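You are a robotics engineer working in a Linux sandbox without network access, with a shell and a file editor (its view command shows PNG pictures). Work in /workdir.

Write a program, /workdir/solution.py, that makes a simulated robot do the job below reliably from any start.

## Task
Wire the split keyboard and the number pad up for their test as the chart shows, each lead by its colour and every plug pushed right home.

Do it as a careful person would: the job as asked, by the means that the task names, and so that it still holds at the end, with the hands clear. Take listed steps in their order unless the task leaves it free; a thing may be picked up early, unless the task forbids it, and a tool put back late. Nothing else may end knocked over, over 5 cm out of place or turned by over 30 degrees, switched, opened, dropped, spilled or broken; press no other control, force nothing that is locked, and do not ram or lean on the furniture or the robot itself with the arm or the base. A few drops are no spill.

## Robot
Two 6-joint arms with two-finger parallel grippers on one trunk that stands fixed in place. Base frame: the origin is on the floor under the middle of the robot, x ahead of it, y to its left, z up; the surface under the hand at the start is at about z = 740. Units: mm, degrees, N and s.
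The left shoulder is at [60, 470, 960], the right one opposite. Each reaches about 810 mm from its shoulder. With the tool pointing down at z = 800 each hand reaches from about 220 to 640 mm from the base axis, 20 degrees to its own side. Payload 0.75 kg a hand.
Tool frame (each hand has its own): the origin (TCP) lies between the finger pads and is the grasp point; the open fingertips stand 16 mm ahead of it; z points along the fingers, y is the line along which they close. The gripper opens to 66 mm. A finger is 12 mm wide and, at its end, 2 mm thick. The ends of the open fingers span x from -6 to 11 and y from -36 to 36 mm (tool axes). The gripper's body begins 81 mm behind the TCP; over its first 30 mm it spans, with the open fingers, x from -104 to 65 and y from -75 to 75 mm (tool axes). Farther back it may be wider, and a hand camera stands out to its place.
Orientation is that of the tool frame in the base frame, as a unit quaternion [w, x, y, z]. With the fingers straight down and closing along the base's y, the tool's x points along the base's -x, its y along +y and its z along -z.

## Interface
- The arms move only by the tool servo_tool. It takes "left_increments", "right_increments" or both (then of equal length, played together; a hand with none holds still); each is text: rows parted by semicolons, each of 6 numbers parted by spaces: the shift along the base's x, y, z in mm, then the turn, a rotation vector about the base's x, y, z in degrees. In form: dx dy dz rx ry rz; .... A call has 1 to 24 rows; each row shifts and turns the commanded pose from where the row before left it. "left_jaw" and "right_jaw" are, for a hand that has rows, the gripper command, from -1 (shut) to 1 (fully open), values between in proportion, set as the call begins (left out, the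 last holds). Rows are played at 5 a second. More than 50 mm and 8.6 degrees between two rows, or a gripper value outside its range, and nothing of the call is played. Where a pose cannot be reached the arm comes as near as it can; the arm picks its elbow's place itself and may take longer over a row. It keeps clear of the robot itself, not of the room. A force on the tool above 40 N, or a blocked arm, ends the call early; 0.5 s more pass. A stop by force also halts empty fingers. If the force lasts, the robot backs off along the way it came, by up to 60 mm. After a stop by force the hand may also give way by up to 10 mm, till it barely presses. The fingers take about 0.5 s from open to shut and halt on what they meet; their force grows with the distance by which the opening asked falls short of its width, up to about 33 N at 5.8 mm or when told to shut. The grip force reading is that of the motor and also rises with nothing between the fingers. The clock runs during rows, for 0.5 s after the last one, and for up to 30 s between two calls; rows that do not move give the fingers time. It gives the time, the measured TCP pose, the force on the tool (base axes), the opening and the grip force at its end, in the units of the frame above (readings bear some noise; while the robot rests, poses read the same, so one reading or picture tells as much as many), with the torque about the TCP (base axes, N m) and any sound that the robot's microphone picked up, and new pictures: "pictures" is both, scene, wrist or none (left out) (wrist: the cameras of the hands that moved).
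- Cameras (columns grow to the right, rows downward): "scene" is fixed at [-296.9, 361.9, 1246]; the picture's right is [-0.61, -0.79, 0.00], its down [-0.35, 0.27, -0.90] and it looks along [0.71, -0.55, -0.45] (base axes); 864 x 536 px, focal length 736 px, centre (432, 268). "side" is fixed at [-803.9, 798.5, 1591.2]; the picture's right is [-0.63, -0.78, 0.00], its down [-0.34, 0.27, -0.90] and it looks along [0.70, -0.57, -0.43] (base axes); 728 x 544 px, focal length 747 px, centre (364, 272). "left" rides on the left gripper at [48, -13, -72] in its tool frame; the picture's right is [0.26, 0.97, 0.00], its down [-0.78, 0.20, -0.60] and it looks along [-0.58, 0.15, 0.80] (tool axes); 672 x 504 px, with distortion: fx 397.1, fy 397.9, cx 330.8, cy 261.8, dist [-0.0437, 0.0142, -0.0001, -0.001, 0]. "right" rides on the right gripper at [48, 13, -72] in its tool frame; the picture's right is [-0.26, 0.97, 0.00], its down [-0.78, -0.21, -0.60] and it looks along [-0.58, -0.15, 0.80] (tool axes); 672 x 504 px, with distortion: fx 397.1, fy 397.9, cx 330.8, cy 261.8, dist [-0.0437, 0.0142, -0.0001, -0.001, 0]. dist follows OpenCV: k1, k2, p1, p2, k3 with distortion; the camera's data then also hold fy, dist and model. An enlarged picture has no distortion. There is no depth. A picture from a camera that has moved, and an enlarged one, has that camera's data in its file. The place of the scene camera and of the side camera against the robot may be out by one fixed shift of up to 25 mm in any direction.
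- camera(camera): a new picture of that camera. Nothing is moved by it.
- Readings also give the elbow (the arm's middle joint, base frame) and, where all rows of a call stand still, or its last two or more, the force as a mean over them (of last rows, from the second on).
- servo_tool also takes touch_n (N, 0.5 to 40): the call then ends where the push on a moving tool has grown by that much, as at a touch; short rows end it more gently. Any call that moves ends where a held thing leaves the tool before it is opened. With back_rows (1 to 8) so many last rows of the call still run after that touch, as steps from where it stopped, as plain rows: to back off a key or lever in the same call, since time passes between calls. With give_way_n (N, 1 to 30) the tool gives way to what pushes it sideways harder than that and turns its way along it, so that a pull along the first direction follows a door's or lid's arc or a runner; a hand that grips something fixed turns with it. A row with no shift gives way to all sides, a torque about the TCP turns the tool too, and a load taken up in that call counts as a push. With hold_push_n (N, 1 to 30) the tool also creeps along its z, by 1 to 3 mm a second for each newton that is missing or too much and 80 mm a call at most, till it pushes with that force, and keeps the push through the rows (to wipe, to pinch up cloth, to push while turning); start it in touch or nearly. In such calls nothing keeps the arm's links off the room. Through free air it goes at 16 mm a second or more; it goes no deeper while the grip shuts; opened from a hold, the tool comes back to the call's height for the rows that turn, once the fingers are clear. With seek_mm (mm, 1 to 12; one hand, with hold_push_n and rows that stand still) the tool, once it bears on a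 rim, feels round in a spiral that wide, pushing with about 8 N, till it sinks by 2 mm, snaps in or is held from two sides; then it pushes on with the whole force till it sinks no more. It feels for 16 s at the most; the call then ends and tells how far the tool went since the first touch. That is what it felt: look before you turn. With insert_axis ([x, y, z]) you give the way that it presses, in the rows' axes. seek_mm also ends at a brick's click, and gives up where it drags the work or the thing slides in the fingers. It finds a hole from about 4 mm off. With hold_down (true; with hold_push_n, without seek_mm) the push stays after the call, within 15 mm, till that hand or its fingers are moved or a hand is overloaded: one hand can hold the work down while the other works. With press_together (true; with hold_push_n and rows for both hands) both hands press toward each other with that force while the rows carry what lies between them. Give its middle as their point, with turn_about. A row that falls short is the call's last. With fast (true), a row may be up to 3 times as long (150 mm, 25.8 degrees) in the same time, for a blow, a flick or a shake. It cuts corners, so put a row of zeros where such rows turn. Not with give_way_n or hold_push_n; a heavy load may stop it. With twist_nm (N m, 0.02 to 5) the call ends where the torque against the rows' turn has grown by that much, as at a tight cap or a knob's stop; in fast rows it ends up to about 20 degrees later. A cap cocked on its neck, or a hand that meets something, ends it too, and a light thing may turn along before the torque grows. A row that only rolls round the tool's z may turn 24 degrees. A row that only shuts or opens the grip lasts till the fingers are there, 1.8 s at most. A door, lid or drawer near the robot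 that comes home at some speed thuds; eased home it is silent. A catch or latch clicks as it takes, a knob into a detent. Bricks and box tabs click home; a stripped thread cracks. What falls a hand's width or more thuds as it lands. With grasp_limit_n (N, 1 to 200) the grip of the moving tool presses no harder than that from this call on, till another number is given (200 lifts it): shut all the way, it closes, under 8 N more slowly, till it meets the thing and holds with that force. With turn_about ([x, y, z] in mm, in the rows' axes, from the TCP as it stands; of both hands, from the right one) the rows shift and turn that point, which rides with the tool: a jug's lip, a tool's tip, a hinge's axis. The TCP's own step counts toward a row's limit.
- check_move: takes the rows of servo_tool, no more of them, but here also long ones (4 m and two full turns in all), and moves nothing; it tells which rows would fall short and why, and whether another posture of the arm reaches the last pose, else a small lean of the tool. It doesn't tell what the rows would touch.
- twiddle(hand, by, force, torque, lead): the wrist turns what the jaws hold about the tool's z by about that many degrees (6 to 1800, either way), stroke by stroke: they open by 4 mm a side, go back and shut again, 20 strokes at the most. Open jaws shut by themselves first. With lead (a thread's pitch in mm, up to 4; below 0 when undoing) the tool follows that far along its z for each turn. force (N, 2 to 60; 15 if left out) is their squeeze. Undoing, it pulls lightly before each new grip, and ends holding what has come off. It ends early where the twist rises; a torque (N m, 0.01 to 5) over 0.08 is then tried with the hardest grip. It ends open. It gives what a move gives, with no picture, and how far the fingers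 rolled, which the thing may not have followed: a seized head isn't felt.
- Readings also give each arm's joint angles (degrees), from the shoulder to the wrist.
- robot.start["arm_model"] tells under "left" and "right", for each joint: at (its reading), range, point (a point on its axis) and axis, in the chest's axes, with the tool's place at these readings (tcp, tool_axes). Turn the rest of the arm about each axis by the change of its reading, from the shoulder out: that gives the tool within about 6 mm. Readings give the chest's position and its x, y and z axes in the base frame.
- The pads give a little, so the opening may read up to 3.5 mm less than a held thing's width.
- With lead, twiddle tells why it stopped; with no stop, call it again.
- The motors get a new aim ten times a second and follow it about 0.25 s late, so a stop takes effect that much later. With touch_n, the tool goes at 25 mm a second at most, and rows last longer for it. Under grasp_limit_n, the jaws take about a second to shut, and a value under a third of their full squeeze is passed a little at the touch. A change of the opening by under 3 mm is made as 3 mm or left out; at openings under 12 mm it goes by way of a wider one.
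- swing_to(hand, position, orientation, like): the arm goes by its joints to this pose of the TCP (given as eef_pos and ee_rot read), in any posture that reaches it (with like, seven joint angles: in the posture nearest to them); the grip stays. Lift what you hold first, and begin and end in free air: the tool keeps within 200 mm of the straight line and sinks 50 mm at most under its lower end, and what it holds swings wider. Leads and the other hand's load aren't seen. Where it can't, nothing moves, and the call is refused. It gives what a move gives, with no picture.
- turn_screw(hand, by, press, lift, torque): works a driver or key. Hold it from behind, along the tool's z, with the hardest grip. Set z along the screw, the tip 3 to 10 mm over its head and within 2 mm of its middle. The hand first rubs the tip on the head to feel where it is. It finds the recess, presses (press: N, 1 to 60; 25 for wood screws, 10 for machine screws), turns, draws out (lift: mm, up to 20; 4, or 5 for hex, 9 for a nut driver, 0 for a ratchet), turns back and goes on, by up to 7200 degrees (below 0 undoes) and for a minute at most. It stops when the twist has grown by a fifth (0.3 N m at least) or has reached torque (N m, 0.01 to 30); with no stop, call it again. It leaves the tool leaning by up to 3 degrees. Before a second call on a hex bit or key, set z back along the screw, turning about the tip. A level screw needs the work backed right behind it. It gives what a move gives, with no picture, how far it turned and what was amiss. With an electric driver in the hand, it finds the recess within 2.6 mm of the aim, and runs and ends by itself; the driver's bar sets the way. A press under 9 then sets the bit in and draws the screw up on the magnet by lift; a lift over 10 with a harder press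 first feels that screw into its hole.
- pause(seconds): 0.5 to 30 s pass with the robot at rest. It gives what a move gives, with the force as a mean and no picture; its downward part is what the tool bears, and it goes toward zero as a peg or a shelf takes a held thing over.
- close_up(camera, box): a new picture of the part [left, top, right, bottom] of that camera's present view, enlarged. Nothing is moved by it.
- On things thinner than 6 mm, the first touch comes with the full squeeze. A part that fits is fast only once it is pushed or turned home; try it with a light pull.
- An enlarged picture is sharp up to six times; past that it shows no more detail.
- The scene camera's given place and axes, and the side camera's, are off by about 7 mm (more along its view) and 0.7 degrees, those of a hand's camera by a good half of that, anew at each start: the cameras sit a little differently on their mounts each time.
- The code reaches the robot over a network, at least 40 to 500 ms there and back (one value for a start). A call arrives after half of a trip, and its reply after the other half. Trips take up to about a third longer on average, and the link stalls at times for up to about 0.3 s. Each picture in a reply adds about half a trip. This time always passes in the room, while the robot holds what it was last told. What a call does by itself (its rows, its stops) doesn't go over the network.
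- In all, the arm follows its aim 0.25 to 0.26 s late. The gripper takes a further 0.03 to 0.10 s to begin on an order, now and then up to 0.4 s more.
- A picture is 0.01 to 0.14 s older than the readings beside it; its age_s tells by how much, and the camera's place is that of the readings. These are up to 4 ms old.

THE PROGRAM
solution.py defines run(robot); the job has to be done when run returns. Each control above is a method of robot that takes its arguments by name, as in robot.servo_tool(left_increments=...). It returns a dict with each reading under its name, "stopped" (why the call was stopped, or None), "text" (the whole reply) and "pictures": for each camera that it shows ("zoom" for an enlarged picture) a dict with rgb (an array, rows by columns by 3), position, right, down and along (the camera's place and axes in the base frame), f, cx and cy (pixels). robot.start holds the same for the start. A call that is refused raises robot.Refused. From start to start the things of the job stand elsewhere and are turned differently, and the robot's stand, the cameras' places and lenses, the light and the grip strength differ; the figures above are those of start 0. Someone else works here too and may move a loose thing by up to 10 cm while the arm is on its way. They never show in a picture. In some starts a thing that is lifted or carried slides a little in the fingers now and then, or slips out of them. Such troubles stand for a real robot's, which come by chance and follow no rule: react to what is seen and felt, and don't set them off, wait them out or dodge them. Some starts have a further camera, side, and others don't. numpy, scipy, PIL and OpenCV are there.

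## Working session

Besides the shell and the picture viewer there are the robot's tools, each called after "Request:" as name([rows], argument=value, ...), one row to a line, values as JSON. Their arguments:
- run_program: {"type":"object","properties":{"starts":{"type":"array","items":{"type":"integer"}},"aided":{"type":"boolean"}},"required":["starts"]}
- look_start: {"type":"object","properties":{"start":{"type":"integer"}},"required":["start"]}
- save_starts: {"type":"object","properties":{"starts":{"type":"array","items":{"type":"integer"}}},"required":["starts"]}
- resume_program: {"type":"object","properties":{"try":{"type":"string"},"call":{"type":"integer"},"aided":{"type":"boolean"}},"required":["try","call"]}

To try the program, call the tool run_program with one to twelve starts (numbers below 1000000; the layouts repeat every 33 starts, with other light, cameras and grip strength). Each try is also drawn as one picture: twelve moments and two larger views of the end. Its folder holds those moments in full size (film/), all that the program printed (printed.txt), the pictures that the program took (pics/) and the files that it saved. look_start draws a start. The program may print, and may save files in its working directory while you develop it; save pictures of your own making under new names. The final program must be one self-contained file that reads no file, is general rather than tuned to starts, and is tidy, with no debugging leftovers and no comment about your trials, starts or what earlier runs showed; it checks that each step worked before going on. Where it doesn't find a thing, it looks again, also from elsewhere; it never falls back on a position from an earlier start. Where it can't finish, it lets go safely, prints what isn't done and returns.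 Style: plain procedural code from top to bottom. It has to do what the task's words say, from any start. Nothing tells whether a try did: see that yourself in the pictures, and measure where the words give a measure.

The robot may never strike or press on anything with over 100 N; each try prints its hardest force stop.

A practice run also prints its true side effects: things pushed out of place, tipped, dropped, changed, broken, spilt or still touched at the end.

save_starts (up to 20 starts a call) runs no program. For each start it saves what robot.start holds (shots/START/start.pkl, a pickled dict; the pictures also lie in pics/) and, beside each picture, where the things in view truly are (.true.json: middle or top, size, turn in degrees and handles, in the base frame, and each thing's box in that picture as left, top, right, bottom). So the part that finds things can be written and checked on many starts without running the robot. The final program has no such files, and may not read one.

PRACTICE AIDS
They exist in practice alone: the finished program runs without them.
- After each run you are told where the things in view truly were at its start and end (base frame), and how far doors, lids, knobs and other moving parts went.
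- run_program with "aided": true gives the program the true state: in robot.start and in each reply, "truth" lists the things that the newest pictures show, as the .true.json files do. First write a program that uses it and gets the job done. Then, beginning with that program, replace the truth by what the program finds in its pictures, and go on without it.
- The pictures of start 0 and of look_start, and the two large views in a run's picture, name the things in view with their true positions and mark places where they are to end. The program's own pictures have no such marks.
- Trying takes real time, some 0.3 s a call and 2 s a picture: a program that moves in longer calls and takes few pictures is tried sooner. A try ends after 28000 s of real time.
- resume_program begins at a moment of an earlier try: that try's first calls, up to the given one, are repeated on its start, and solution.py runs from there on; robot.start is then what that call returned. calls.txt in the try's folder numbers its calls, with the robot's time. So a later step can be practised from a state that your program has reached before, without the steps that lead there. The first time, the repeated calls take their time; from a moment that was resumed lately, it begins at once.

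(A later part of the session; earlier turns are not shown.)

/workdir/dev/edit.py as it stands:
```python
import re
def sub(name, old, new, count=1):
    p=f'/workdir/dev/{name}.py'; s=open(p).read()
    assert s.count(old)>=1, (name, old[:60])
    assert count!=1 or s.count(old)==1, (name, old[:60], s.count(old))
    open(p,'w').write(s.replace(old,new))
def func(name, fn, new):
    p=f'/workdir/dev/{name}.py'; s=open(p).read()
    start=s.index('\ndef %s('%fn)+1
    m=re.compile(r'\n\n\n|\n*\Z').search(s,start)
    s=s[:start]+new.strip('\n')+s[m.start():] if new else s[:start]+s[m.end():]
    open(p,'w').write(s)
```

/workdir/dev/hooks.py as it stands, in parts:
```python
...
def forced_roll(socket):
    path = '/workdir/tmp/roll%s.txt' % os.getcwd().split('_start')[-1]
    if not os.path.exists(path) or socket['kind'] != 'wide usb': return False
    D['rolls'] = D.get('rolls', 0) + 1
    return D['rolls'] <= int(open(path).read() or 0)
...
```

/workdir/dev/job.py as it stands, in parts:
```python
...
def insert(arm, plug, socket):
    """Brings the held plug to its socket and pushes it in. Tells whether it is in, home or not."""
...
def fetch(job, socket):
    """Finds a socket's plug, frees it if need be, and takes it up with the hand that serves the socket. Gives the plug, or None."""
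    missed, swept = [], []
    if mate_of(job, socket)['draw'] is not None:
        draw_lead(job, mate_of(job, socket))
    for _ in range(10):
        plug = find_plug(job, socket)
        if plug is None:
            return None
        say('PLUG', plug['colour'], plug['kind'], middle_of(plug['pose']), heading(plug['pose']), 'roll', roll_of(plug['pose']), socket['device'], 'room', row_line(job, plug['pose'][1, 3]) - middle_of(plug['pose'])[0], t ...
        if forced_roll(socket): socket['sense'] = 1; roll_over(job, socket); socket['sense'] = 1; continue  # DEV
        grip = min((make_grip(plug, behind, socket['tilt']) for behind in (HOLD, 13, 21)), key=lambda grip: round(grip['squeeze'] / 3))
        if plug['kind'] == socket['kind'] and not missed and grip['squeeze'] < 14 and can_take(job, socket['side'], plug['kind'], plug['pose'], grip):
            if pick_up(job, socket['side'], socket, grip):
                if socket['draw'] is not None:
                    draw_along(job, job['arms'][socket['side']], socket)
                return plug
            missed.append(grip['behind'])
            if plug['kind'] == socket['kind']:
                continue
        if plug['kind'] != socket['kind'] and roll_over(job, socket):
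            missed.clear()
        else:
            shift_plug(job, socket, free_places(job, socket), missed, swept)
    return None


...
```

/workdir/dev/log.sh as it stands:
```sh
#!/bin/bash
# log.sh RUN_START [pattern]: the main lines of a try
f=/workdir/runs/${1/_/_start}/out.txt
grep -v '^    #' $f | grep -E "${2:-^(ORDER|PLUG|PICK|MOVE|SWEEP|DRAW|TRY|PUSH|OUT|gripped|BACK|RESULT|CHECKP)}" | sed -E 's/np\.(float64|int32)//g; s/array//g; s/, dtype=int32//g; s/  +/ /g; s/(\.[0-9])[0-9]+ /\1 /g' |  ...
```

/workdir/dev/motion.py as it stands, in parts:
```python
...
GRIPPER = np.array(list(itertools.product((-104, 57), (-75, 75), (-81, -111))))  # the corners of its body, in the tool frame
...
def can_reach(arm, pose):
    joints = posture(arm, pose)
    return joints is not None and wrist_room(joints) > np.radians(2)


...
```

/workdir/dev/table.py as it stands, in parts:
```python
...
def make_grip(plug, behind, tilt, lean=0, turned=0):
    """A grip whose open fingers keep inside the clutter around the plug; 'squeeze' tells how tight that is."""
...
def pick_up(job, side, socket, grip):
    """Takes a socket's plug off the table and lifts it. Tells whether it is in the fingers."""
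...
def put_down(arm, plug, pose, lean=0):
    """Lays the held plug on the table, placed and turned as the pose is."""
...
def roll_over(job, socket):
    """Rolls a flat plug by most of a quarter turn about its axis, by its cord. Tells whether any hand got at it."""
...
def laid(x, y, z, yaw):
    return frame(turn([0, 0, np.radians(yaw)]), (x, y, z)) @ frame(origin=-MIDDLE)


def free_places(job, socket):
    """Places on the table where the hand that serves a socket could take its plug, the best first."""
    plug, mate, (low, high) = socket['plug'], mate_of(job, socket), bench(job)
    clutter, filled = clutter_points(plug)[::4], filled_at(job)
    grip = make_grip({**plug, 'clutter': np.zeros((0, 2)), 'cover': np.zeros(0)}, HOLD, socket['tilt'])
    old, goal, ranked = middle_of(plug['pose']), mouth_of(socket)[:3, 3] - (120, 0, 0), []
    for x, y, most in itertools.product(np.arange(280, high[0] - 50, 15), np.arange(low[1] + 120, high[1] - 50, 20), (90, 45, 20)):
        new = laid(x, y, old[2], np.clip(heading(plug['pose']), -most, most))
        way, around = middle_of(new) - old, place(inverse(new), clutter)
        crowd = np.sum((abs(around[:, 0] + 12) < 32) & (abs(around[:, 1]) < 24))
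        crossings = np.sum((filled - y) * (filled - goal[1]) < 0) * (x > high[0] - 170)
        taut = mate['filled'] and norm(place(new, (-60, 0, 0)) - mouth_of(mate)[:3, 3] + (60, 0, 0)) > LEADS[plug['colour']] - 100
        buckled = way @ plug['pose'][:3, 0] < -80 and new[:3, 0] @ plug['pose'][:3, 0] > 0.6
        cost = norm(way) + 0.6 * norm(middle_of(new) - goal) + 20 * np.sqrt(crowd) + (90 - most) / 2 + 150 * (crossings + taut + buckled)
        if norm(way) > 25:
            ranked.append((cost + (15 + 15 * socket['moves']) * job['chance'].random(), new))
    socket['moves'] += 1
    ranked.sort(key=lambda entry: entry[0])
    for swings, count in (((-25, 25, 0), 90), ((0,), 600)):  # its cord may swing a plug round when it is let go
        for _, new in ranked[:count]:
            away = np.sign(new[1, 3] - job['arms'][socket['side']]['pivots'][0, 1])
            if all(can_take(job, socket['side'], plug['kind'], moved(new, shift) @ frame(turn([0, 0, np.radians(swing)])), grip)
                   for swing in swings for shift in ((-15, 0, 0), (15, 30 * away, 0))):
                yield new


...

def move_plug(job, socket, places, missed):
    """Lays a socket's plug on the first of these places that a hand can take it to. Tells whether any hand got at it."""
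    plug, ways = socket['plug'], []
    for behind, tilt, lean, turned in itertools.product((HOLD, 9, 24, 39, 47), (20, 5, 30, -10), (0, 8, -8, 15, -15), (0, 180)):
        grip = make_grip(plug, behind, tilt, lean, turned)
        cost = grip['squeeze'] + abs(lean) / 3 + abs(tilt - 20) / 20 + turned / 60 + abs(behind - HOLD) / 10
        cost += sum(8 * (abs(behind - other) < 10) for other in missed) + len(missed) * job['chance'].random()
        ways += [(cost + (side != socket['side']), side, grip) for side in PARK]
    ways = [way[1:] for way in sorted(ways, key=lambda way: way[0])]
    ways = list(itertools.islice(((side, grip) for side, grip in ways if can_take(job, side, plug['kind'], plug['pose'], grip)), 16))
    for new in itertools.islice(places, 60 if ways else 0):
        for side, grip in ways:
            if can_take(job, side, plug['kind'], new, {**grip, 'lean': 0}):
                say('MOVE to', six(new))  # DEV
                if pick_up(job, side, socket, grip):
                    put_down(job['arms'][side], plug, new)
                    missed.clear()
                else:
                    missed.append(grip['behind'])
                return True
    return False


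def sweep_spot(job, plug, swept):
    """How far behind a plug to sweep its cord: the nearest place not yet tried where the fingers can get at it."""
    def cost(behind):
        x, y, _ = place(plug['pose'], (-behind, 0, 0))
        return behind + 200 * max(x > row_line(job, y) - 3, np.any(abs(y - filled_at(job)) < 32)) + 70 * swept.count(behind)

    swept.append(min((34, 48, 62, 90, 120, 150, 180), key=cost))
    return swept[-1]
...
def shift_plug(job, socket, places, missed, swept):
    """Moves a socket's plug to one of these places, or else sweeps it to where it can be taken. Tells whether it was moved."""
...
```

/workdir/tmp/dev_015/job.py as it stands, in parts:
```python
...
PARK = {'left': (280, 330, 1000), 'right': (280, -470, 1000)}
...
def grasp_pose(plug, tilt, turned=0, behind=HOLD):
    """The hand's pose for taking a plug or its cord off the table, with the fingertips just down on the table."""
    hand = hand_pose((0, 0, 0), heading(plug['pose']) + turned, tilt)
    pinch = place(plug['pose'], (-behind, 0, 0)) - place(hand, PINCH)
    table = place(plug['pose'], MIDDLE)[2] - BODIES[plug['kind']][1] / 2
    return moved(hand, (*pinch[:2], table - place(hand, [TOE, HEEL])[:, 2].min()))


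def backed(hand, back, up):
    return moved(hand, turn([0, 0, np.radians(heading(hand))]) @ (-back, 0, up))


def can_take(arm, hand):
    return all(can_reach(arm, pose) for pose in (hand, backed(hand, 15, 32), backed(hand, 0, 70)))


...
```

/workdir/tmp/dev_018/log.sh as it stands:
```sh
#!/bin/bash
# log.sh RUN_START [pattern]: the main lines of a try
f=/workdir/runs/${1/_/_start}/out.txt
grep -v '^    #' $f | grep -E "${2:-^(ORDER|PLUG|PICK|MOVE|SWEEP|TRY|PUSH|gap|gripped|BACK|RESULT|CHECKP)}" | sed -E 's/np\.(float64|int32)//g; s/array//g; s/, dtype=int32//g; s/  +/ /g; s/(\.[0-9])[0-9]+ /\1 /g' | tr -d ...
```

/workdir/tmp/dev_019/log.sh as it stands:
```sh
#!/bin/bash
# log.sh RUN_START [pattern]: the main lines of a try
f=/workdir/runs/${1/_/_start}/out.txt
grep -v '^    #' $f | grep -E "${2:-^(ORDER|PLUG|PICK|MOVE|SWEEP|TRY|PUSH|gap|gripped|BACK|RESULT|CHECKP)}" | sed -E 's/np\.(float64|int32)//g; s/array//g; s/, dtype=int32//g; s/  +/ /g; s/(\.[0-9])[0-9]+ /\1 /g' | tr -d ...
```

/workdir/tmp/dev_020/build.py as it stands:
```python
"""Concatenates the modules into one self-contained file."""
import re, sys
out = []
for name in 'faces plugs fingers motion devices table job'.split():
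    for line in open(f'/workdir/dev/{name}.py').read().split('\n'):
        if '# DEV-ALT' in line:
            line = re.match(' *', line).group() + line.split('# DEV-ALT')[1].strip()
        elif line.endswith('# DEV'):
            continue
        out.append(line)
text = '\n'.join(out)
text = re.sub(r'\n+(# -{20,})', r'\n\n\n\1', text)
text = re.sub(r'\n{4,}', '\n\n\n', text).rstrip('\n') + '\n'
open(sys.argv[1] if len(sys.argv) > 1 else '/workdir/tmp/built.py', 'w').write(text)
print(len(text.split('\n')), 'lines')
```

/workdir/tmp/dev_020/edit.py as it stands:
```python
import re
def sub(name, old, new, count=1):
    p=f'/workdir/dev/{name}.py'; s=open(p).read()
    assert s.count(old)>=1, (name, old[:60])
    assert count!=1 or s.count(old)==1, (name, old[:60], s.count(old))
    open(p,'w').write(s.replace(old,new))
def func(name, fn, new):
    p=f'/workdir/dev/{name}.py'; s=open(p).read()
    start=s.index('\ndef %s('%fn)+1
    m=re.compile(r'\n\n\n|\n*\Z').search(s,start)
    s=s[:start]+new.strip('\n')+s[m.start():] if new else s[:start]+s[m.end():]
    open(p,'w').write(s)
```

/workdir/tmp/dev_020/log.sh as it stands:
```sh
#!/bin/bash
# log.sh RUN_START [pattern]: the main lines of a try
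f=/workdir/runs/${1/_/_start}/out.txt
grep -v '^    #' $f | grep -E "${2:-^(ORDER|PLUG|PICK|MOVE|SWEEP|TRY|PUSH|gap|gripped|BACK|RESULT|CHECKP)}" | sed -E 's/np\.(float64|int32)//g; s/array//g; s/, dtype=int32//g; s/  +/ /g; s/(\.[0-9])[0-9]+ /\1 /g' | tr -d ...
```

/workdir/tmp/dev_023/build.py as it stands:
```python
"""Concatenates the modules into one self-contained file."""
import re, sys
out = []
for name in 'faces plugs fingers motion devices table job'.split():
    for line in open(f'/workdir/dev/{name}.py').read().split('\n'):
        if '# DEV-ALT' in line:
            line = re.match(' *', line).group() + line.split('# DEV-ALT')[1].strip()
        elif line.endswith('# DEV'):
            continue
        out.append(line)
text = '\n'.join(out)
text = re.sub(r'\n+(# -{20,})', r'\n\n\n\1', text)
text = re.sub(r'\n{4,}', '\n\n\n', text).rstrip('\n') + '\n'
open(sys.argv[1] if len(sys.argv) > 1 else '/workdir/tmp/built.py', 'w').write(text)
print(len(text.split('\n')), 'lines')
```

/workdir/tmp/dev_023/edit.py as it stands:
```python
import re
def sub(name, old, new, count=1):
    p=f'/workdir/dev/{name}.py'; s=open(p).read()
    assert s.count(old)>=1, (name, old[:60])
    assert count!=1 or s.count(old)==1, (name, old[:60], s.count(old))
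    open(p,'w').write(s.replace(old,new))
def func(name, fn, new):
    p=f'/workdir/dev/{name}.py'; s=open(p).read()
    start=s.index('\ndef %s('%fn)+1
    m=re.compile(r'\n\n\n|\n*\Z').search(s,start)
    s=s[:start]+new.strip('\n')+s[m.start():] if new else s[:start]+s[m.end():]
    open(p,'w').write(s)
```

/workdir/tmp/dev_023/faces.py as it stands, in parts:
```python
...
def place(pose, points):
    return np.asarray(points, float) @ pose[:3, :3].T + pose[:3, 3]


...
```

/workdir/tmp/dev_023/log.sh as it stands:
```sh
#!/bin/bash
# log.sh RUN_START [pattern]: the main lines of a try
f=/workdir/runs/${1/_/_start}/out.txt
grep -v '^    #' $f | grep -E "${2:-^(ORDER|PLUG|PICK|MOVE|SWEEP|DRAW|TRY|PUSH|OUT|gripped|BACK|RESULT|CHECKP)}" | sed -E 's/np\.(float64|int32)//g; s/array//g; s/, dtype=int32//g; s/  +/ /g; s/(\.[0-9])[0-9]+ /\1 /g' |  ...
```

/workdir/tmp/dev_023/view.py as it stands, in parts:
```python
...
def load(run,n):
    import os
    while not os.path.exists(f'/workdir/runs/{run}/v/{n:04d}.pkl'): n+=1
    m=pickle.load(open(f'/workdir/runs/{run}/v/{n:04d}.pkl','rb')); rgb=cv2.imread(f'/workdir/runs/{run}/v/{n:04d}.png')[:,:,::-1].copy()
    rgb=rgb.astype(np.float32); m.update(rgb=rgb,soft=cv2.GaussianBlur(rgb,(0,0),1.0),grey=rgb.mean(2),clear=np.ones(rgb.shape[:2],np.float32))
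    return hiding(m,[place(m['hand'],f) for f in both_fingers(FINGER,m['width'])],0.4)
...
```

Request:
resume_program(try="023_start11", call=338, aided=true)

```text
start 11: the program ran to its end; ended at 588 s after 128 calls; force stops 0; side effects: none; picture: runs/026_start11/film.png
truly, at the start (base frame, mm): red test lead middle [477.0, 30.0, 743.0]; red small jack plug middle [508.0, 181.0, 745.0], turned -12.0 degrees; red small jack plug middle [447.0, -121.0, 745.0], turned 169.0 degrees; blue test lead middle [402.0, -5.0, 742.0]; blue narrow usb plug middle [467.0, 226.0, 744.0], turned -15.0 degrees; blue wide usb plug middle [341.0, -237.0, 745.0], turned 173.0 degrees; yellow test lead middle [345.0, 31.0, 743.0]; yellow narrow usb plug middle [315.0, 193.0, 744.0], turned 11.0 degrees; yellow wide usb plug middle [376.0, -133.0, 745.0], turned -168.0 degrees; white test lead middle [454.0, -400.0, 743.0]; white large jack plug middle [463.0, -233.0, 747.0], turned -3.0 degrees; white large jack plug middle [448.0, -566.0, 747.0], turned 177.0 degrees; black test lead middle [365.0, -438.0, 743.0]; black power plug middle [388.0, -262.0, 746.0], turned -7.0 degrees; black power plug middle [345.0, -613.0, 746.0], turned 173.0 degrees; left keyboard half middle [572.0, 25.0, 786.0], turned 90.0 degrees
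truly, at the end (base frame, mm): red test lead middle [477.0, 30.0, 743.0]; red small jack plug middle [508.0, 181.0, 745.0], turned -12.0 degrees; red small jack plug middle [447.0, -121.0, 745.0], turned 169.0 degrees; blue test lead middle [431.0, -66.0, 751.0]; blue narrow usb plug middle [452.0, 169.0, 744.0], turned -17.0 degrees; blue wide usb plug middle [505.0, -256.0, 781.0], turned -90.0 degrees; yellow test lead middle [397.0, -110.0, 756.0]; yellow narrow usb plug middle [339.0, 41.0, 744.0], turned 13.0 degrees; yellow wide usb plug middle [505.0, -208.0, 780.0], turned -90.0 degrees; white test lead middle [434.0, -366.0, 760.0]; white large jack plug middle [516.0, -304.0, 780.0], turned -90.0 degrees; white large jack plug middle [516.0, -447.0, 780.0], turned -91.0 degrees; black test lead middle [423.0, -452.0, 767.0]; black power plug middle [505.0, -352.0, 780.0], turned -89.0 degrees; black power plug middle [505.0, -547.0, 780.0], turned -91.0 degrees; right keyboard half middle [573.0, 170.0, 786.0], turned 90.0 degrees
Not done: the yellow lead is not in the USB socket of the number pad.
Not done: the blue lead is not in the USB socket of the left half.
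Not done: the red lead is not in the LINK socket of the right half.
Not done: the red lead is not in the LINK socket of the left half.
```

Request:
resume_program(try="023_start12", call=548, aided=true)

```text
start 12: the program ran to its end; ended at 1475 s after 558 calls; force stops 0; side effects: none; picture: runs/027_start12/film.png
truly, at the start (base frame, mm): red test lead middle [411.0, 101.0, 744.0]; red small jack plug middle [392.0, 254.0, 745.0], turned 4.0 degrees; red small jack plug middle [429.0, -52.0, 745.0], turned -176.0 degrees; blue test lead middle [295.0, -89.0, 742.0]; blue narrow usb plug middle [302.0, 151.0, 744.0], turned -2.0 degrees; blue wide usb plug middle [288.0, -331.0, 745.0], turned 178.0 degrees; yellow test lead middle [397.0, 104.0, 743.0]; yellow narrow usb plug middle [455.0, 259.0, 744.0], turned -21.0 degrees; yellow wide usb plug middle [338.0, -52.0, 745.0], turned 159.0 degrees; white test lead middle [420.0, -388.0, 743.0]; white large jack plug middle [397.0, -223.0, 747.0], turned 8.0 degrees; white large jack plug middle [446.0, -553.0, 747.0], turned -172.0 degrees; black test lead middle [392.0, -304.0, 743.0]; black power plug middle [365.0, -130.0, 746.0], turned 9.0 degrees; black power plug middle [420.0, -479.0, 746.0], turned -171.0 degrees; left keyboard half middle [500.0, 77.0, 785.0], turned 86.0 degrees
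truly, at the end (base frame, mm): red test lead middle [415.0, 101.0, 743.0]; red small jack plug middle [391.0, 253.0, 746.0], turned 13.0 degrees; red small jack plug middle [427.0, -53.0, 746.0], turned -176.0 degrees; blue test lead middle [349.0, -53.0, 761.0]; blue narrow usb plug middle [437.0, 42.0, 778.0], turned -89.0 degrees; blue wide usb plug middle [455.0, -206.0, 780.0], turned -90.0 degrees; yellow test lead middle [368.0, -112.0, 762.0]; yellow narrow usb plug middle [455.0, -65.0, 780.0], turned -90.0 degrees; yellow wide usb plug middle [455.0, -158.0, 780.0], turned -90.0 degrees; white test lead middle [390.0, -316.0, 762.0]; white large jack plug middle [466.0, -254.0, 780.0], turned -90.0 degrees; white large jack plug middle [466.0, -397.0, 780.0], turned -90.0 degrees; black test lead middle [352.0, -354.0, 753.0]; black power plug middle [456.0, -302.0, 780.0], turned -90.0 degrees; black power plug middle [338.0, -509.0, 746.0], turned 178.0 degrees; right keyboard half middle [504.0, 228.0, 785.0], turned 89.0 degrees
Not done: the black lead is not in the OUT socket of the supply.
Not done: the red lead is not in the LINK socket of the right half.
Not done: the red lead is not in the LINK socket of the left half.
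```

```bash
cd /workdir; P='^(ORDER|PLUG|PICK|MOVE|SWEEP|DRAW|TRY|ROLL|gripped|BACK|RESULT|CHECKP|put|   fit)'; dev/log.sh 026_11 "$P" 170 | head -40; echo; dev/log.sh 027_12 "$P" 170 | head -120
```

```text
CHECKPOINT 338 yellow tester
 fit yellow wide usb [ 380.3 -134.4 743.54] -78.3 roll 1.6 0.9 [0.8, 0.75, 0.68, 0.67]
PLUG yellow wide usb [ 380.3 -134.4 743.54] -78.3 roll 1.6 tester room 140.1 T[376.0, -133.0, 745.0]/-168.0/89
ROLL 1
PICK right {39.0, 5.0, 27.0, 180.0, 5.5, 12.5, 0.5, 5.2}
 fit yellow wide usb [ 377.7 -133.0 744.68] -77.2 roll -0.0 0.8 [0.84, 0.76, 0.76, 0.58]
gripped 5.5 True [ 37.5 1.6 11.4 -11.1 -41.5 -173.49]
put -1 [1.6 0.9 5.14]
 fit yellow wide usb [ 386.6 -132.1 743.19] -78.2 roll -0.7 0.9 [0.76, 0.73, 0.71, 0.57]
PLUG yellow wide usb [ 386.6 -132.1 743.19] -78.2 roll -0.7 tester room 133.9 T[383.0, -130.0, 745.0]/-168.0/88
ROLL 1
PICK right {39.0, 5.0, 27.0, 180.0, 5.5, 13.5, 0.0, 1.2}
 fit yellow wide usb [ 384.0 -130.3 745.03] -77.1 roll -0.1 0.8 [0.85, 0.77, 0.74, 0.57]
gripped 0.0 False [ 39.7 3.1 14.9 -11.3 -40.3 -174.12]
 fit yellow wide usb [ 380.3 -133.6 743.3 ] -84.3 roll 2.1 0.9 [0.8, 0.77, 0.69, 0.68]
PLUG yellow wide usb [ 380.3 -133.6 743.3 ] -84.3 roll 2.1 tester room 140.1 T[377.0, -132.0, 745.0]/-174.0/88
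PICK right {17.0, 20.0, 0.0, 0.0, 16.0, 28.5, 0.2, 1.0}
 fit yellow wide usb [ 379.0 -133.2 745.58] -84.5 roll 0.6 0.8 [0.87, 0.79, 0.73, 0.64]
gripped 15.0 True [-13.7 -2.0 18.6 -0.0 21.1 -0.2 ]
TRY wide usb tester right 20 home True [9.3 0.5 0.61]
RESULT yellow tester True
CHECKPOINT 413 blue tester
 fit blue wide usb [ 345.2 -239.3 743.95] -97.2 roll 0.4 0.9 [0.83, 0.74, 0.74, 0.57]
PLUG blue wide usb [ 345.2 -239.3 743.95] -97.2 roll 0.4 tester room 175.3 T[341.0, -237.0, 745.0]/173.0/90
PICK right {17.0, 20.0, 0.0, 0.0, 16.0, 29.0, 0.0, 0.0}
 fit blue wide usb [ 344.2 -237.9 746.45] -97.3 roll 0.4 0.9 [0.91, 0.83, 0.83, 0.83]
gripped 15.1 True [-14.3 -1.2 19.3 0.2 20.8 0.04]
TRY wide usb tester right 20 home True [9.3 0.4 0.95]
RESULT blue tester True
CHECKPOINT 452 black tester
RESULT black tester True
CHECKPOINT 455 white tester
RESULT white tester True
CHECKPOINT 458 yellow tester
RESULT yellow tester True
CHECKPOINT 461 blue tester
RESULT blue tester True

CHECKPOINT 548 blue tester
 fit blue wide usb on edge [ 308.5 -189.1 746.21] -90.3 roll -0.8 0.8 [0.5, 0.27, 0.2, 0.19]
PLUG blue wide usb on edge [ 308.5 -189.1 746.21] -90.3 roll -0.8 tester room 164.5 T[304.0, -188.0, 748.0]/118.0/90
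MOVE to [ 338.1 -232.6 746.2 0. 0. -20. ]
PICK right {17.0, 20.0, 0.0, 0.0, 9.9, 22.9, 0.0, 0.0}
 fit blue wide usb on edge [ 307.5 -189.2 748.5 ] -90.2 roll 0.5 0.8 [0.82, 0.35, 0.28, 0.12]
gripped 8.8 True [-13.3 -0.3 17.4 0.8 20.0 -0.01]
put -1 [ 0.0 -1.2 3.47]
 fit blue wide usb on edge [ 323.2 -233.8 748.11] -38.6 roll -0.1 0.8 [0.56, 0.28]
PLUG blue wide usb on edge [ 323.2 -233.8 748.11] -38.6 roll -0.1 tester room 149.8 T[319.0, -233.0, 748.0]/-156.0/90
MOVE to [ 350.9 -216.5 748.1 0. 0. -38.6 ]
PICK right {17.0, 20.0, 0.0, 0.0, 9.9, 22.9, 0.0, 0.0}
 fit blue wide usb on edge [ 324.0 -233.6 748.49] -38.5 roll 0.5 0.7 [0.57, 0.26, 0.2]
gripped 8.8 True [-12.4 -2. 17.4 0.0 20.2 0.26]
put -1 [ 0.0 -0.8 2.27]
 fit blue wide usb on edge [ 340.0 -207.4 746.52] -36.6 roll -0.0 0.8 [0.57, 0.33, 0.32, 0.24]
PLUG blue wide usb on edge [ 340.0 -207.4 746.52] -36.6 roll -0.0 tester room 133.0 T[336.0, -207.0, 748.0]/-142.0/90
MOVE to [ 381.2 -216.1 746.5 0. 0. -36.64]
PICK right {17.0, 20.0, 0.0, 0.0, 9.9, 22.9, 0.0, 0.0}
 fit blue wide usb on edge [ 340.3 -207.0 748.53] -36.7 roll 0.5 0.7 [0.75, 0.3, 0.23, 0.13]
gripped 8.8 True [-13.8 0.8 15.6 0.7 19.8 0.39]
put -1 [0.2 0.8 2.3 ]
 fit blue wide usb on edge [ 367.4 -208.7 747.52] -35.6 roll -0.1 0.8 [0.57, 0.27]
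PLUG blue wide usb on edge [ 367.4 -208.7 747.52] -35.6 roll -0.1 tester room 105.6 T[364.0, -208.0, 748.0]/-143.0/90
MOVE to [ 351.3 -235.9 747.5 0. 0. -35.67]
PICK right {17.0, 20.0, 0.0, 0.0, 9.9, 22.9, 0.0, 0.0}
 fit blue wide usb on edge [ 368.9 -208.3 747.88] -35.6 roll -0.1 0.6 [0.57, 0.3, 0.23, 0.22]
gripped 8.8 True [-14.1 1.0 16.5 -0.0 19.4 -0.07]
put -1 [ 0.5 -0.8 1.52]
 fit blue wide usb on edge [ 339.8 -230.2 746.98] -39.1 roll -0.2 0.8 [0.58, 0.3, 0.16, 0.01]
PLUG blue wide usb on edge [ 339.8 -230.2 746.98] -39.1 roll -0.2 tester room 133.2 T[335.0, -229.0, 748.0]/-152.0/90
MOVE to [ 350.8 -196.6 746.9 0. 0. -39.1 ]
PICK right {17.0, 20.0, 0.0, 0.0, 9.9, 22.9, 0.0, 0.0}
 fit blue wide usb on edge [ 340.4 -230.0 747.94] -38.9 roll 0.7 0.7 [0.63, 0.29, 0.21, 0.14]
gripped 8.8 True [-13.0 -0.7 17.2 0.4 19.1 0.59]
put -1 [ 0.4 -1.4 2.89]
 fit blue wide usb on edge [ 337.7 -191.1 748.11] -34.5 roll -0.3 0.8 [0.56, 0.31, 0.3, 0.22]
PLUG blue wide usb on edge [ 337.7 -191.1 748.11] -34.5 roll -0.3 tester room 135.3 T[333.0, -191.0, 748.0]/-140.0/90
MOVE to [ 351.5 -235.7 748.1 0. 0. -34.57]
PICK right {17.0, 20.0, 0.0, 0.0, 9.9, 22.9, 0.0, 0.0}
 fit blue wide usb on edge [ 338.6 -190.9 748.12] -34.4 roll -0.0 0.6 [0.68, 0.29, 0.22]
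gripped 8.8 True [-12.9 -3.1 16.0 -0.5 19.6 -0.48]
put -6 [-0.1 0.9 0.48]
 fit blue wide usb on edge [ 336.7 -226.4 747.93] -35.9 roll 0.0 0.8 [0.56, 0.33, 0.3]
PLUG blue wide usb on edge [ 336.7 -226.4 747.93] -35.9 roll 0.0 tester room 136.3 T[332.0, -226.0, 748.0]/-148.0/90
MOVE to [ 351.3 -196.0 747.9 0. 0. -35.93]
PICK right {17.0, 20.0, 0.0, 0.0, 9.9, 22.9, 0.0, 0.0}
 fit blue wide usb on edge [ 337.3 -226.2 748.24] -35.8 roll 0.0 0.6 [0.6, 0.29, 0.29, 0.21]
gripped 8.8 True [-13.4 1.3 16.0 0.1 19.5 0.73]
put -6 [1.0 0.6 1. ]
 fit blue wide usb on edge [ 340.6 -187.1 746.94] -32.1 roll -0.6 0.8 [0.57, 0.32, 0.29, 0.19]
PLUG blue wide usb on edge [ 340.6 -187.1 746.94] -32.1 roll -0.6 tester room 132.4 T[336.0, -186.0, 748.0]/-137.0/90
MOVE to [ 351.8 -235.2 746.9 0. 0. -32.13]
PICK right {17.0, 20.0, 0.0, 0.0, 9.9, 22.9, 0.0, 0.0}
 fit blue wide usb on edge [ 341.1 -187.0 748.01] -32.0 roll 0.4 0.7 [0.7, 0.22, 0.17, 0.14]
gripped 8.8 True [-12.5 0.3 15.9 0.4 19.8 0.31]
put -1 [0.5 0.6 1.97]
 fit blue wide usb on edge [ 339.7 -226.0 746.62] -34.5 roll -0.0 0.8 [0.56, 0.31, 0.15]
PLUG blue wide usb on edge [ 339.7 -226.0 746.62] -34.5 roll -0.0 tester room 133.3 T[335.0, -225.0, 748.0]/-148.0/90
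MOVE to [ 381.5 -195.7 746.6 0. 0. -34.55]
PICK right {17.0, 20.0, 0.0, 0.0, 9.9, 22.9, 0.0, 0.0}
 fit blue wide usb on edge [ 340.1 -225.5 748.27] -34.4 roll -0.6 0.5 [0.56, 0.21, 0.11]
gripped 8.8 True [-12.6 -0.4 16.0 -0.6 18.3 0.09]
put -1 [ 0.3 -0.7 2.8 ]
 fit blue wide usb on edge [ 367.2 -189.8 747.56] -29.3 roll -0.2 0.8 [0.56, 0.31, 0.3, 0.22]
PLUG blue wide usb on edge [ 367.2 -189.8 747.56] -29.3 roll -0.2 tester room 105.8 T[363.0, -190.0, 748.0]/-135.0/90
MOVE to [ 397.2 -214.6 747.5 0. 0. -29.37]
PICK right {17.0, 20.0, 0.0, 0.0, 9.9, 22.9, 0.0, 0.0}
 fit blue wide usb on edge [ 367.7 -190.1 747.41] -29.2 roll 0.4 0.7 [0.38, 0.29, 0.21, 0.18]
gripped 8.8 True [-12.5 -0.6 16.9 0.0 19.7 -0.59]
put -6 [0.1 1.0 1.33]
RESULT blue tester False
CHECKPOINT 743 black tester
RESULT black tester True
CHECKPOINT 746 white tester
RESULT white tester True
CHECKPOINT 749 yellow tester
RESULT yellow tester True
CHECKPOINT 752 blue tester
 fit blue wide usb on edge [ 384.8 -204.8 746.66] -28.1 roll -0.3 0.8 [0.57, 0.3]
PLUG blue wide usb on edge [ 384.8 -204.8 746.66] -28.1 roll -0.3 tester room 88.2 T[380.0, -205.0, 748.0]/-137.0/90
MOVE to [ 352.3 -234.4 746.6 0. 0. -28.16]
PICK right {17.0, 20.0, 0.0, 0.0, 9.9, 22.9, 0.0, 0.0}
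 fit blue wide usb on edge [ 385.4 -204.5 748.04] -28.1 roll -0.0 0.7 [0.49, 0.29, 0.21, 0.19]
gripped 8.8 True [-14.4 -0.5 16.5 0.1 19.1 0.36]
put -1 [ 0.3 -0.7 2.1 ]
 fit blue wide usb on edge [ 340.1 -231.7 747.84] -35.6 roll -0.0 0.8 [0.56, 0.33, 0.3]
PLUG blue wide usb on edge [ 340.1 -231.7 747.84] -35.6 roll -0.0 tester room 132.9 T[336.0, -231.0, 748.0]/-155.0/90
MOVE to [ 381.3 -215.9 747.8 0. 0. -35.69]
PICK right {17.0, 20.0, 0.0, 0.0, 9.9, 22.9, 0.0, 0.0}
 fit blue wide usb on edge [ 340.7 -231.7 747.65] -35.6 roll 0.7 0.6 [0.61, 0.3, 0.22, 0.2]
gripped 8.8 True [-12.4 0.6 16.9 0.8 19.9 -0.15]
put -1 [-0.1 0.0 1.79]
 fit blue wide usb on edge [ 368.3 -208.7 747.65] -34.1 roll -0.0 0.8 [0.57, 0.32, 0.3, 0.23]
PLUG blue wide usb on edge [ 368.3 -208.7 747.65] -34.1 roll -0.0 tester room 104.8 T[364.0, -208.0, 748.0]/-142.0/90
MOVE to [ 338.1 -232.6 747.6 0. 0. -20. ]
PICK right {17.0, 20.0, 0.0, 0.0, 9.9, 22.9, 0.0, 0.0}
 fit blue wide usb on edge [ 368.8 -208.4 748.25] -34.1 roll 0.3 0.7 [0.75, 0.28, 0.21, 0.09]
gripped 8.8 True [-13.1 -0.5 16.1 0.3 20.1 -0.09]
put -6 [ 0.8 -1.0 1.23]
 fit blue wide usb on edge [ 325.3 -233.1 747.79] -37.2 roll -0.0 0.8 [0.55, 0.33, 0.31]
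PLUG blue wide usb on edge [ 325.3 -233.1 747.79] -37.2 roll -0.0 tester room 147.7 T[321.0, -233.0, 748.0]/-157.0/90
MOVE to [ 381.1 -216.2 747.7 0. 0. -37.2 ]
PICK right {17.0, 20.0, 0.0, 0.0, 9.9, 22.9, 0.0, 0.0}
 fit blue wide usb on edge [ 326.2 -233.3 748.28] -37.1 roll 0.7 0.7 [0.77, 0.28, 0.2, 0.16]
gripped 8.8 True [-12.7 -0.3 16.9 0.4 19.3 -0.13]
put -1 [-1.6 0.7 1.92]
 fit blue wide usb on edge [ 366.5 -207.3 747.76] -35.6 roll 0.0 0.8 [0.58, 0.33, 0.29]
PLUG blue wide usb on edge [ 366.5 -207.3 747.76] -35.6 roll 0.0 tester room 106.6 T[362.0, -207.0, 748.0]/-142.0/90
MOVE to [ 351.3 -235.9 747.7 0. 0. -35.68]
PICK right {17.0, 20.0, 0.0, 0.0, 9.9, 22.9, 0.0, 0.0}
 fit blue wide usb on edge [ 367.4 -207.1 747.91] -35.6 roll -0.2 0.7 [0.49, 0.3, 0.28, 0.23]
gripped 8.8 True [-12.5 -0.1 16.3 -0.2 19.6 0.59]
put -6 [-0.7 -1.9 1.16]
 fit blue wide usb on edge [ 338.6 -229.4 747.08] -38.3 roll -0.2 0.8 [0.56, 0.33, 0.31, 0.23]
PLUG blue wide usb on edge [ 338.6 -229.4 747.08] -38.3 roll -0.2 tester room 134.4 T[334.0, -229.0, 748.0]/-151.0/90
MOVE to [ 350.9 -196.4 747.0 0. 0. -38.31]
PICK right {17.0, 20.0, 0.0, 0.0, 9.9, 22.9, 0.0, 0.0}
 fit blue wide usb on edge [ 339.3 -229.2 748.21] -38.2 roll 0.6 0.7 [0.61, 0.3, 0.21, 0.19]
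gripped 8.8 True [-13.2 -0.5 16.0 0.7 19.9 0.22]
```

```bash
cd /workdir; P='^(ORDER|PLUG|PICK|MOVE|SWEEP|DRAW|TRY|ROLL|gripped|BACK|RESULT|CHECKP|put|   fit)'; dev/log.sh 027_12 "$P" 170 | tail -n +121 | grep -v '^ fit' | tail -42; cat > dev/r4.py <<'EOF'
import sys,pickle,glob; sys.path.insert(0,'/workdir/dev')
from job import *
job,_=pickle.load(open('/workdir/runs/023_start12/cp_0548_blue_tester.pkl','rb'))
kind='wide usb on edge'
for (x,y,yaw) in ((308,-189,-90),(340,-207,-36),(340,-207,0),(340,-100,0),(340,-300,0),(330,0,0),(330,0,40),(330,200,90)):
    pose=laid(x,y,748,yaw); plug={'kind':kind,'pose':pose,'clutter':np.zeros((0,2)),'cover':np.zeros(0)}
    print(x,y,yaw)
    for side in PARK:
      for turned in (0,180):
        for tilt in (5,18,30):
            row=''
            for lean in range(-45,46,5):
                g=make_grip(plug,39,tilt,lean,turned); hand=grasp_pose(kind,pose,g)
                r=all(can_reach(job['arms'][side], backed(hand, *way)) for way in ((0, 0), (15, 32), (0, 70)))
                low=place(hand,GRIPPER)[:,2].min()>TABLE+15
                row+='#' if can_take(job,side,kind,pose,g) else '.' if not r else 'L' if not low else 'r'
            if row.strip('.'): print('   ',side[0],turned,'%2d'%tilt,row)
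EOF
python dev/r4.py
```

```text
RESULT white tester True
CHECKPOINT 952 yellow tester
RESULT yellow tester True
CHECKPOINT 955 blue tester
PLUG blue wide usb on edge [ 341.1 -231.3 747.73] -34.5 roll 0.0 tester room 131.9 T[337.0, -231.0, 748.0]/-155.0/90
MOVE to [ 368.1 -212.6 747.7 0. 0. -20. ]
PICK right {17.0, 20.0, 0.0, 0.0, 9.9, 22.9, 0.0, 0.0}
gripped 8.8 True [-13.0 -0.1 16.0 -3.2 22.1 0.84]
put -6 [0.0 0.2 0.91]
PLUG blue wide usb on edge [ 354.0 -209.1 747.44] -21.7 roll -0.4 tester room 119.0 T[350.0, -209.0, 748.0]/-132.0/90
MOVE to [ 383.1 -192.6 747.4 0. 0. -20. ]
PICK right {17.0, 20.0, 0.0, 0.0, 9.9, 22.9, 0.0, 0.0}
gripped 8.8 True [-14.1 -1.0 16.6 -0.4 19.2 0.35]
put -6 [0.4 1.2 1.27]
PLUG blue wide usb on edge [ 369.4 -187.9 747.41] -19.6 roll -0.4 tester room 103.6 T[365.0, -188.0, 748.0]/-125.0/90
MOVE to [ 338.1 -212.5 747.4 0. 0. -19.68]
PICK right {17.0, 20.0, 0.0, 0.0, 9.9, 22.9, 0.0, 0.0}
gripped 8.8 True [-12.2 -1.1 15.9 0.2 20.1 0.4 ]
put -1 [ 1.5 -1.1 1.55]
PLUG blue wide usb on edge [ 326.7 -209.5 748.09] -24.9 roll -0.3 tester room 146.3 T[322.0, -209.0, 748.0]/-137.0/90
MOVE to [ 338.1 -172.6 748.0 0. 0. -20. ]
PICK right {17.0, 20.0, 0.0, 0.0, 9.9, 22.9, 0.0, 0.0}
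gripped 8.8 True [-13.8 -0.5 16.7 -0.2 19.7 -0.22]
put -6 [0.6 0.0 1.22]
PLUG blue wide usb on edge [ 325.1 -169.4 747.85] -19.9 roll -0.3 tester room 147.9 T[321.0, -169.0, 748.0]/-124.0/90
ROLL 1
PICK right {39.0, -10.0, -35.0, 0.0, 5.5, 13.5, 0.0, 0.0}
gripped 5.0 True [-36.2 0.5 7.0 34.1 -9.2 3.65]
put -6 [0.2 1.5 0.17]
PLUG blue wide usb [ 325.6 -175.2 742.62] -22.4 roll -0.6 tester room 147.4 T[321.0, -174.0, 745.0]/-113.0/90
PICK right {17.0, 20.0, 0.0, 0.0, 16.0, 29.0, 0.0, 0.0}
gripped 14.7 True [-13.6 -0.3 20.5 -1.6 16.5 0.43]
TRY wide usb tester right 20 home True [9.3 0.4 0.11]
RESULT blue tester True
CHECKPOINT 1092 black tester
RESULT black tester True
CHECKPOINT 1095 white tester
RESULT white tester True
CHECKPOINT 1098 yellow tester
RESULT yellow tester True
CHECKPOINT 1101 blue tester
RESULT blue tester True
308 -189 -90
    l 0 30 ..........###......
    r 0  5 rrrr########.......
    r 0 18 Lrrr########.......
    r 0 30 .LL#########.......
    r 180  5 .....##########rrrr
    r 180 18 .......#########rrL
    r 180 30 .......#########LLL
340 -207 -36
    l 0 30 LLL................
    r 0  5 rrrrrr#######......
    r 0 18 L##r#######........
    r 0 30 LLL######..........
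    r 180  5 .......######rrrrrr
    r 180 18 .....####rrrrrrrrrL
    r 180 30 ......#####rrrrrLLL
340 -207 0
    r 0  5 ###################
    r 0 18 L###########.......
    r 0 30 LLL#########.......
340 -100 0
    l 0  5 rrrr####...........
    l 0 18 ..#######..........
    l 0 30 ..L######..........
    r 0  5 ..rr##############.
    r 0 18 .############......
    r 0 30 LLL###########.....
340 -300 0
    r 0  5 ###################
    r 0 18 L##########........
    r 0 30 LLL#######.........
330 0 0
    l 0  5 #############......
    l 0 18 ....##########.....
    l 0 30 ....##########.....
    r 0  5 ......#############
    r 0 18 .....##########....
    r 0 30 .....##########....
330 0 40
    l 0  5 .......#####.......
    l 0 18 .........##........
    l 180  5 .......####........
    l 180 18 .......#######.....
    l 180 30 .......#########...
    r 0  5 .......########rrrr
    r 0 18 .........######rrrL
    r 0 30 ..............##LLL
    r 180  5 rrrr...............
    r 180 18 Lrr................
330 200 90
    l 0  5 ......########rrrrr
    l 0 18 ......#########rrrL
    l 0 30 .......###rrrrrrL..
    l 180  5 rrrrr###########...
    l 180 18 Lrrrr#######.......
    l 180 30 LLL#########.......
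    r 0 30 ....#..............
```

```bash
cd /workdir/dev; cat > /tmp/e3.py <<'EOF'
from edit import *
func('table', 'roll_over', '')
func('table', 'move_plug', '''
def move_plug(job, socket, places, missed):
    """Lays a socket's plug on the first of these places that a hand can take it to. Tells whether any hand got at it.

    A flat plug that stands on edge is rolled over on the way: the hand takes its cord leaning one way and lays it down leaning the other.
    """
    plug, ways = socket['plug'], []
    sense = socket['sense'] * (plug['kind'] != socket['kind'] or D.get('force', False))  # DEV-ALT sense = socket['sense'] * (plug['kind'] != socket['kind'])
    leans = (0, 15, -15, 30, -30) if sense else (0, 8, -8, 15, -15)
    for behind, tilt, lean, turned in itertools.product((HOLD, 9, 24, 39, 47), (20, 5, 30, -10), leans, (0, 180)):
        grip, roll = make_grip(plug, behind, tilt, lean, turned), -sense if turned else sense
        cost = grip['squeeze'] + abs(lean) / 3 + abs(tilt - 20 * (not sense)) / 20 + turned / 60 + abs(behind - HOLD) / 10
        cost += sum(8 * (abs(behind - other) < 10) for other in missed) + len(missed) * job['chance'].random()
        cost += 0.6 * roll * lean * (behind > BODY)
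        ways += [(cost + (side != socket['side']), side, grip, 43 * roll) for side in PARK]
    ways = (way[1:] for way in sorted(ways, key=lambda way: way[0]) if can_take(job, way[1], plug['kind'], plug['pose'], way[2]))
    ways = list(itertools.islice(ways, 16))
    for new in itertools.islice(places, 60 if ways else 0):
        for side, grip, lean in ways:
            if can_take(job, side, plug['kind'], new, {**grip, 'lean': lean}):
                say('MOVE to', six(new), lean)  # DEV
                if pick_up(job, side, socket, grip):
                    put_down(job['arms'][side], plug, new, lean)
                    socket['sense'] *= -1 if sense else 1  # if its cord stands it up again, the other way is the right one
                    missed.clear()
                else:
                    missed.append(grip['behind'])
                return True
    return False
''')
sub('table', """    for x, y, most in itertools.product(np.arange(280, high[0] - 50, 15), np.arange(low[1] + 120, high[1] - 50, 20), (90, 45, 20)):
""", """    limits = (90, 45, 20) if plug['kind'] == socket['kind'] and not D.get('force') else (0,)  # DEV-ALT limits = (90, 45, 20) if plug['kind'] == socket['kind'] else (0,)  # to its heading; the hand has most room to lean straight ahead
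    for x, y, most in itertools.product(np.arange(280, high[0] - 50, 15), np.arange(low[1] + 120, high[1] - 50, 20), limits):
""")
sub('job', """        if forced_roll(socket): socket['sense'] = 1; roll_over(job, socket); socket['sense'] = 1; continue  # DEV
""", """        if forced_roll(socket): D['force'] = True; move_plug(job, socket, free_places(job, socket), []); socket['sense'] = 1; D['force'] = False; continue  # DEV
""")
sub('job', """            missed.append(grip['behind'])
            if plug['kind'] == socket['kind']:
                continue
        if plug['kind'] != socket['kind'] and roll_over(job, socket):
            missed.clear()
        else:
            shift_plug(job, socket, free_places(job, socket), missed, swept)
""", """            missed.append(grip['behind'])
            if plug['kind'] == socket['kind']:
                continue
        shift_plug(job, socket, free_places(job, socket), missed, swept)
""")
EOF
PYTHONPATH=. python /tmp/e3.py; python -c "import job"; echo "tester" > /workdir/tmp/only.txt
```

```text
(no output)
```

Request:
resume_program(try="023_start11", call=338, aided=true)

```text
start 11: the program ran to its end; ended at 582 s after 130 calls; force stops 0; side effects: none; picture: runs/028_start11/film.png
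truly, at the start (base frame, mm): red test lead middle [477.0, 30.0, 743.0]; red small jack plug middle [508.0, 181.0, 745.0], turned -12.0 degrees; red small jack plug middle [447.0, -121.0, 745.0], turned 169.0 degrees; blue test lead middle [402.0, -5.0, 742.0]; blue narrow usb plug middle [467.0, 226.0, 744.0], turned -15.0 degrees; blue wide usb plug middle [341.0, -237.0, 745.0], turned 173.0 degrees; yellow test lead middle [345.0, 31.0, 743.0]; yellow narrow usb plug middle [315.0, 193.0, 744.0], turned 11.0 degrees; yellow wide usb plug middle [376.0, -133.0, 745.0], turned -168.0 degrees; white test lead middle [454.0, -400.0, 743.0]; white large jack plug middle [463.0, -233.0, 747.0], turned -3.0 degrees; white large jack plug middle [448.0, -566.0, 747.0], turned 177.0 degrees; black test lead middle [365.0, -438.0, 743.0]; black power plug middle [388.0, -262.0, 746.0], turned -7.0 degrees; black power plug middle [345.0, -613.0, 746.0], turned 173.0 degrees; left keyboard half middle [572.0, 25.0, 786.0], turned 90.0 degrees
truly, at the end (base frame, mm): red test lead middle [477.0, 30.0, 743.0]; red small jack plug middle [508.0, 181.0, 745.0], turned -12.0 degrees; red small jack plug middle [447.0, -121.0, 745.0], turned 169.0 degrees; blue test lead middle [431.0, -66.0, 751.0]; blue narrow usb plug middle [450.0, 170.0, 744.0], turned -15.0 degrees; blue wide usb plug middle [505.0, -256.0, 780.0], turned -90.0 degrees; yellow test lead middle [391.0, -109.0, 761.0]; yellow narrow usb plug middle [321.0, 38.0, 744.0], turned -158.0 degrees; yellow wide usb plug middle [505.0, -208.0, 780.0], turned 90.0 degrees; white test lead middle [434.0, -366.0, 760.0]; white large jack plug middle [516.0, -304.0, 780.0], turned -90.0 degrees; white large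 jack plug middle [516.0, -447.0, 780.0], turned -91.0 degrees; black test lead middle [423.0, -452.0, 767.0]; black power plug middle [505.0, -352.0, 780.0], turned -89.0 degrees; black power plug middle [505.0, -547.0, 780.0], turned -91.0 degrees; right keyboard half middle [573.0, 170.0, 786.0], turned 90.0 degrees
Not done: the yellow lead is not in the USB socket of the number pad.
Not done: the blue lead is not in the USB socket of the left half.
Not done: the red lead is not in the LINK socket of the right half.
Not done: the red lead is not in the LINK socket of the left half.
```

```bash
cd /workdir; P='^(ORDER|PLUG|PICK|MOVE|SWEEP|DRAW|TRY|ROLL|gripped|BACK|RESULT|put)'; dev/log.sh 028_11 "$P" 170 | head -50
```

```text
PLUG yellow wide usb [ 380.3 -134.3 743.69] -78.2 roll 2.0 tester room 140.1 T[376.0, -133.0, 745.0]/-168.0/89
MOVE to [ 414. -155.9 743.6 0. 0. 0. ] 43
PICK right {39.0, 5.0, -15.0, 0.0, 5.5, 15.0, 1.8, 5.8}
gripped 5.1 True [-35.6 -0.5 16.6 15.6 5.3 -0.41]
put -1 [-1.1 2.1 4.12]
PLUG yellow wide usb on edge [ 403.2 -161.6 747.48] -18.0 roll 0.1 tester room 117.2 T[399.0, -161.0, 748.0]/76.0/90
MOVE to [ 399. -195.9 747.4 0. 0. 0. ] 43
PICK right {39.0, 5.0, -30.0, 0.0, 5.5, 13.5, 0.0, 0.0}
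gripped 5.2 True [-35.3 0.0 13.8 29.5 3.7 -1.51]
put -6 [-0.6 1.0 -0.39]
PLUG yellow wide usb [ 386.9 -201.7 744.8 ] -16.8 roll -1.3 tester room 133.5 T[383.0, -200.0, 746.0]/73.0/88
PICK right {17.0, 20.0, 0.0, 0.0, 16.0, 29.0, 0.0, 0.0}
gripped 14.8 True [-11.3 -0.7 18.1 -0.9 20.3 0.29]
TRY wide usb tester right 20 home True [9.2 0.5 0.01]
RESULT yellow tester True
PLUG blue wide usb [ 345.0 -239.2 744.48] -98.1 roll 0.6 tester room 175.5 T[341.0, -237.0, 745.0]/172.0/91
PICK right {17.0, 20.0, 0.0, 0.0, 16.0, 29.0, 0.0, 0.0}
gripped 15.0 True [-13.9 -1.3 17.5 0.5 19.3 -0.58]
TRY wide usb tester right 20 home True [ 9.1 -0.0 0.32]
RESULT blue tester True
RESULT black tester True
RESULT white tester True
RESULT yellow tester True
RESULT blue tester True
```

```bash
cd /workdir; : > tmp/only.txt; rm tmp/roll11.txt; cd dev; python - <<'EOF'
from edit import *
sub('table', """    sense = socket['sense'] * (plug['kind'] != socket['kind'] or D.get('force', False))  # DEV-ALT sense = socket['sense'] * (plug['kind'] != socket['kind'])
""", """    sense = socket['sense'] * (plug['kind'] != socket['kind'])
""")
sub('table', """    limits = (90, 45, 20) if plug['kind'] == socket['kind'] and not D.get('force') else (0,)  # DEV-ALT limits = (90, 45, 20) if plug['kind'] == socket['kind'] else (0,)  # to its heading; the hand has most room to lean straight ahead
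""", """    limits = (90, 45, 20) if plug['kind'] == socket['kind'] else (0,)  # to its heading; straight ahead, the hand has most room to lean
""")
sub('job', """        if forced_roll(socket): D['force'] = True; move_plug(job, socket, free_places(job, socket), []); socket['sense'] = 1; D['force'] = False; continue  # DEV
""", "")
EOF
python -c "import job"; python build.py; python -m pyflakes ../tmp/built.py 2>&1 | head; df -h /workdir | tail -1; du -sh /workdir/runs
```

```text
1611 lines
python3.13: No module named pyflakes
/dev/vda        252G   33G   49G  40% /
31G	/workdir/runs
```

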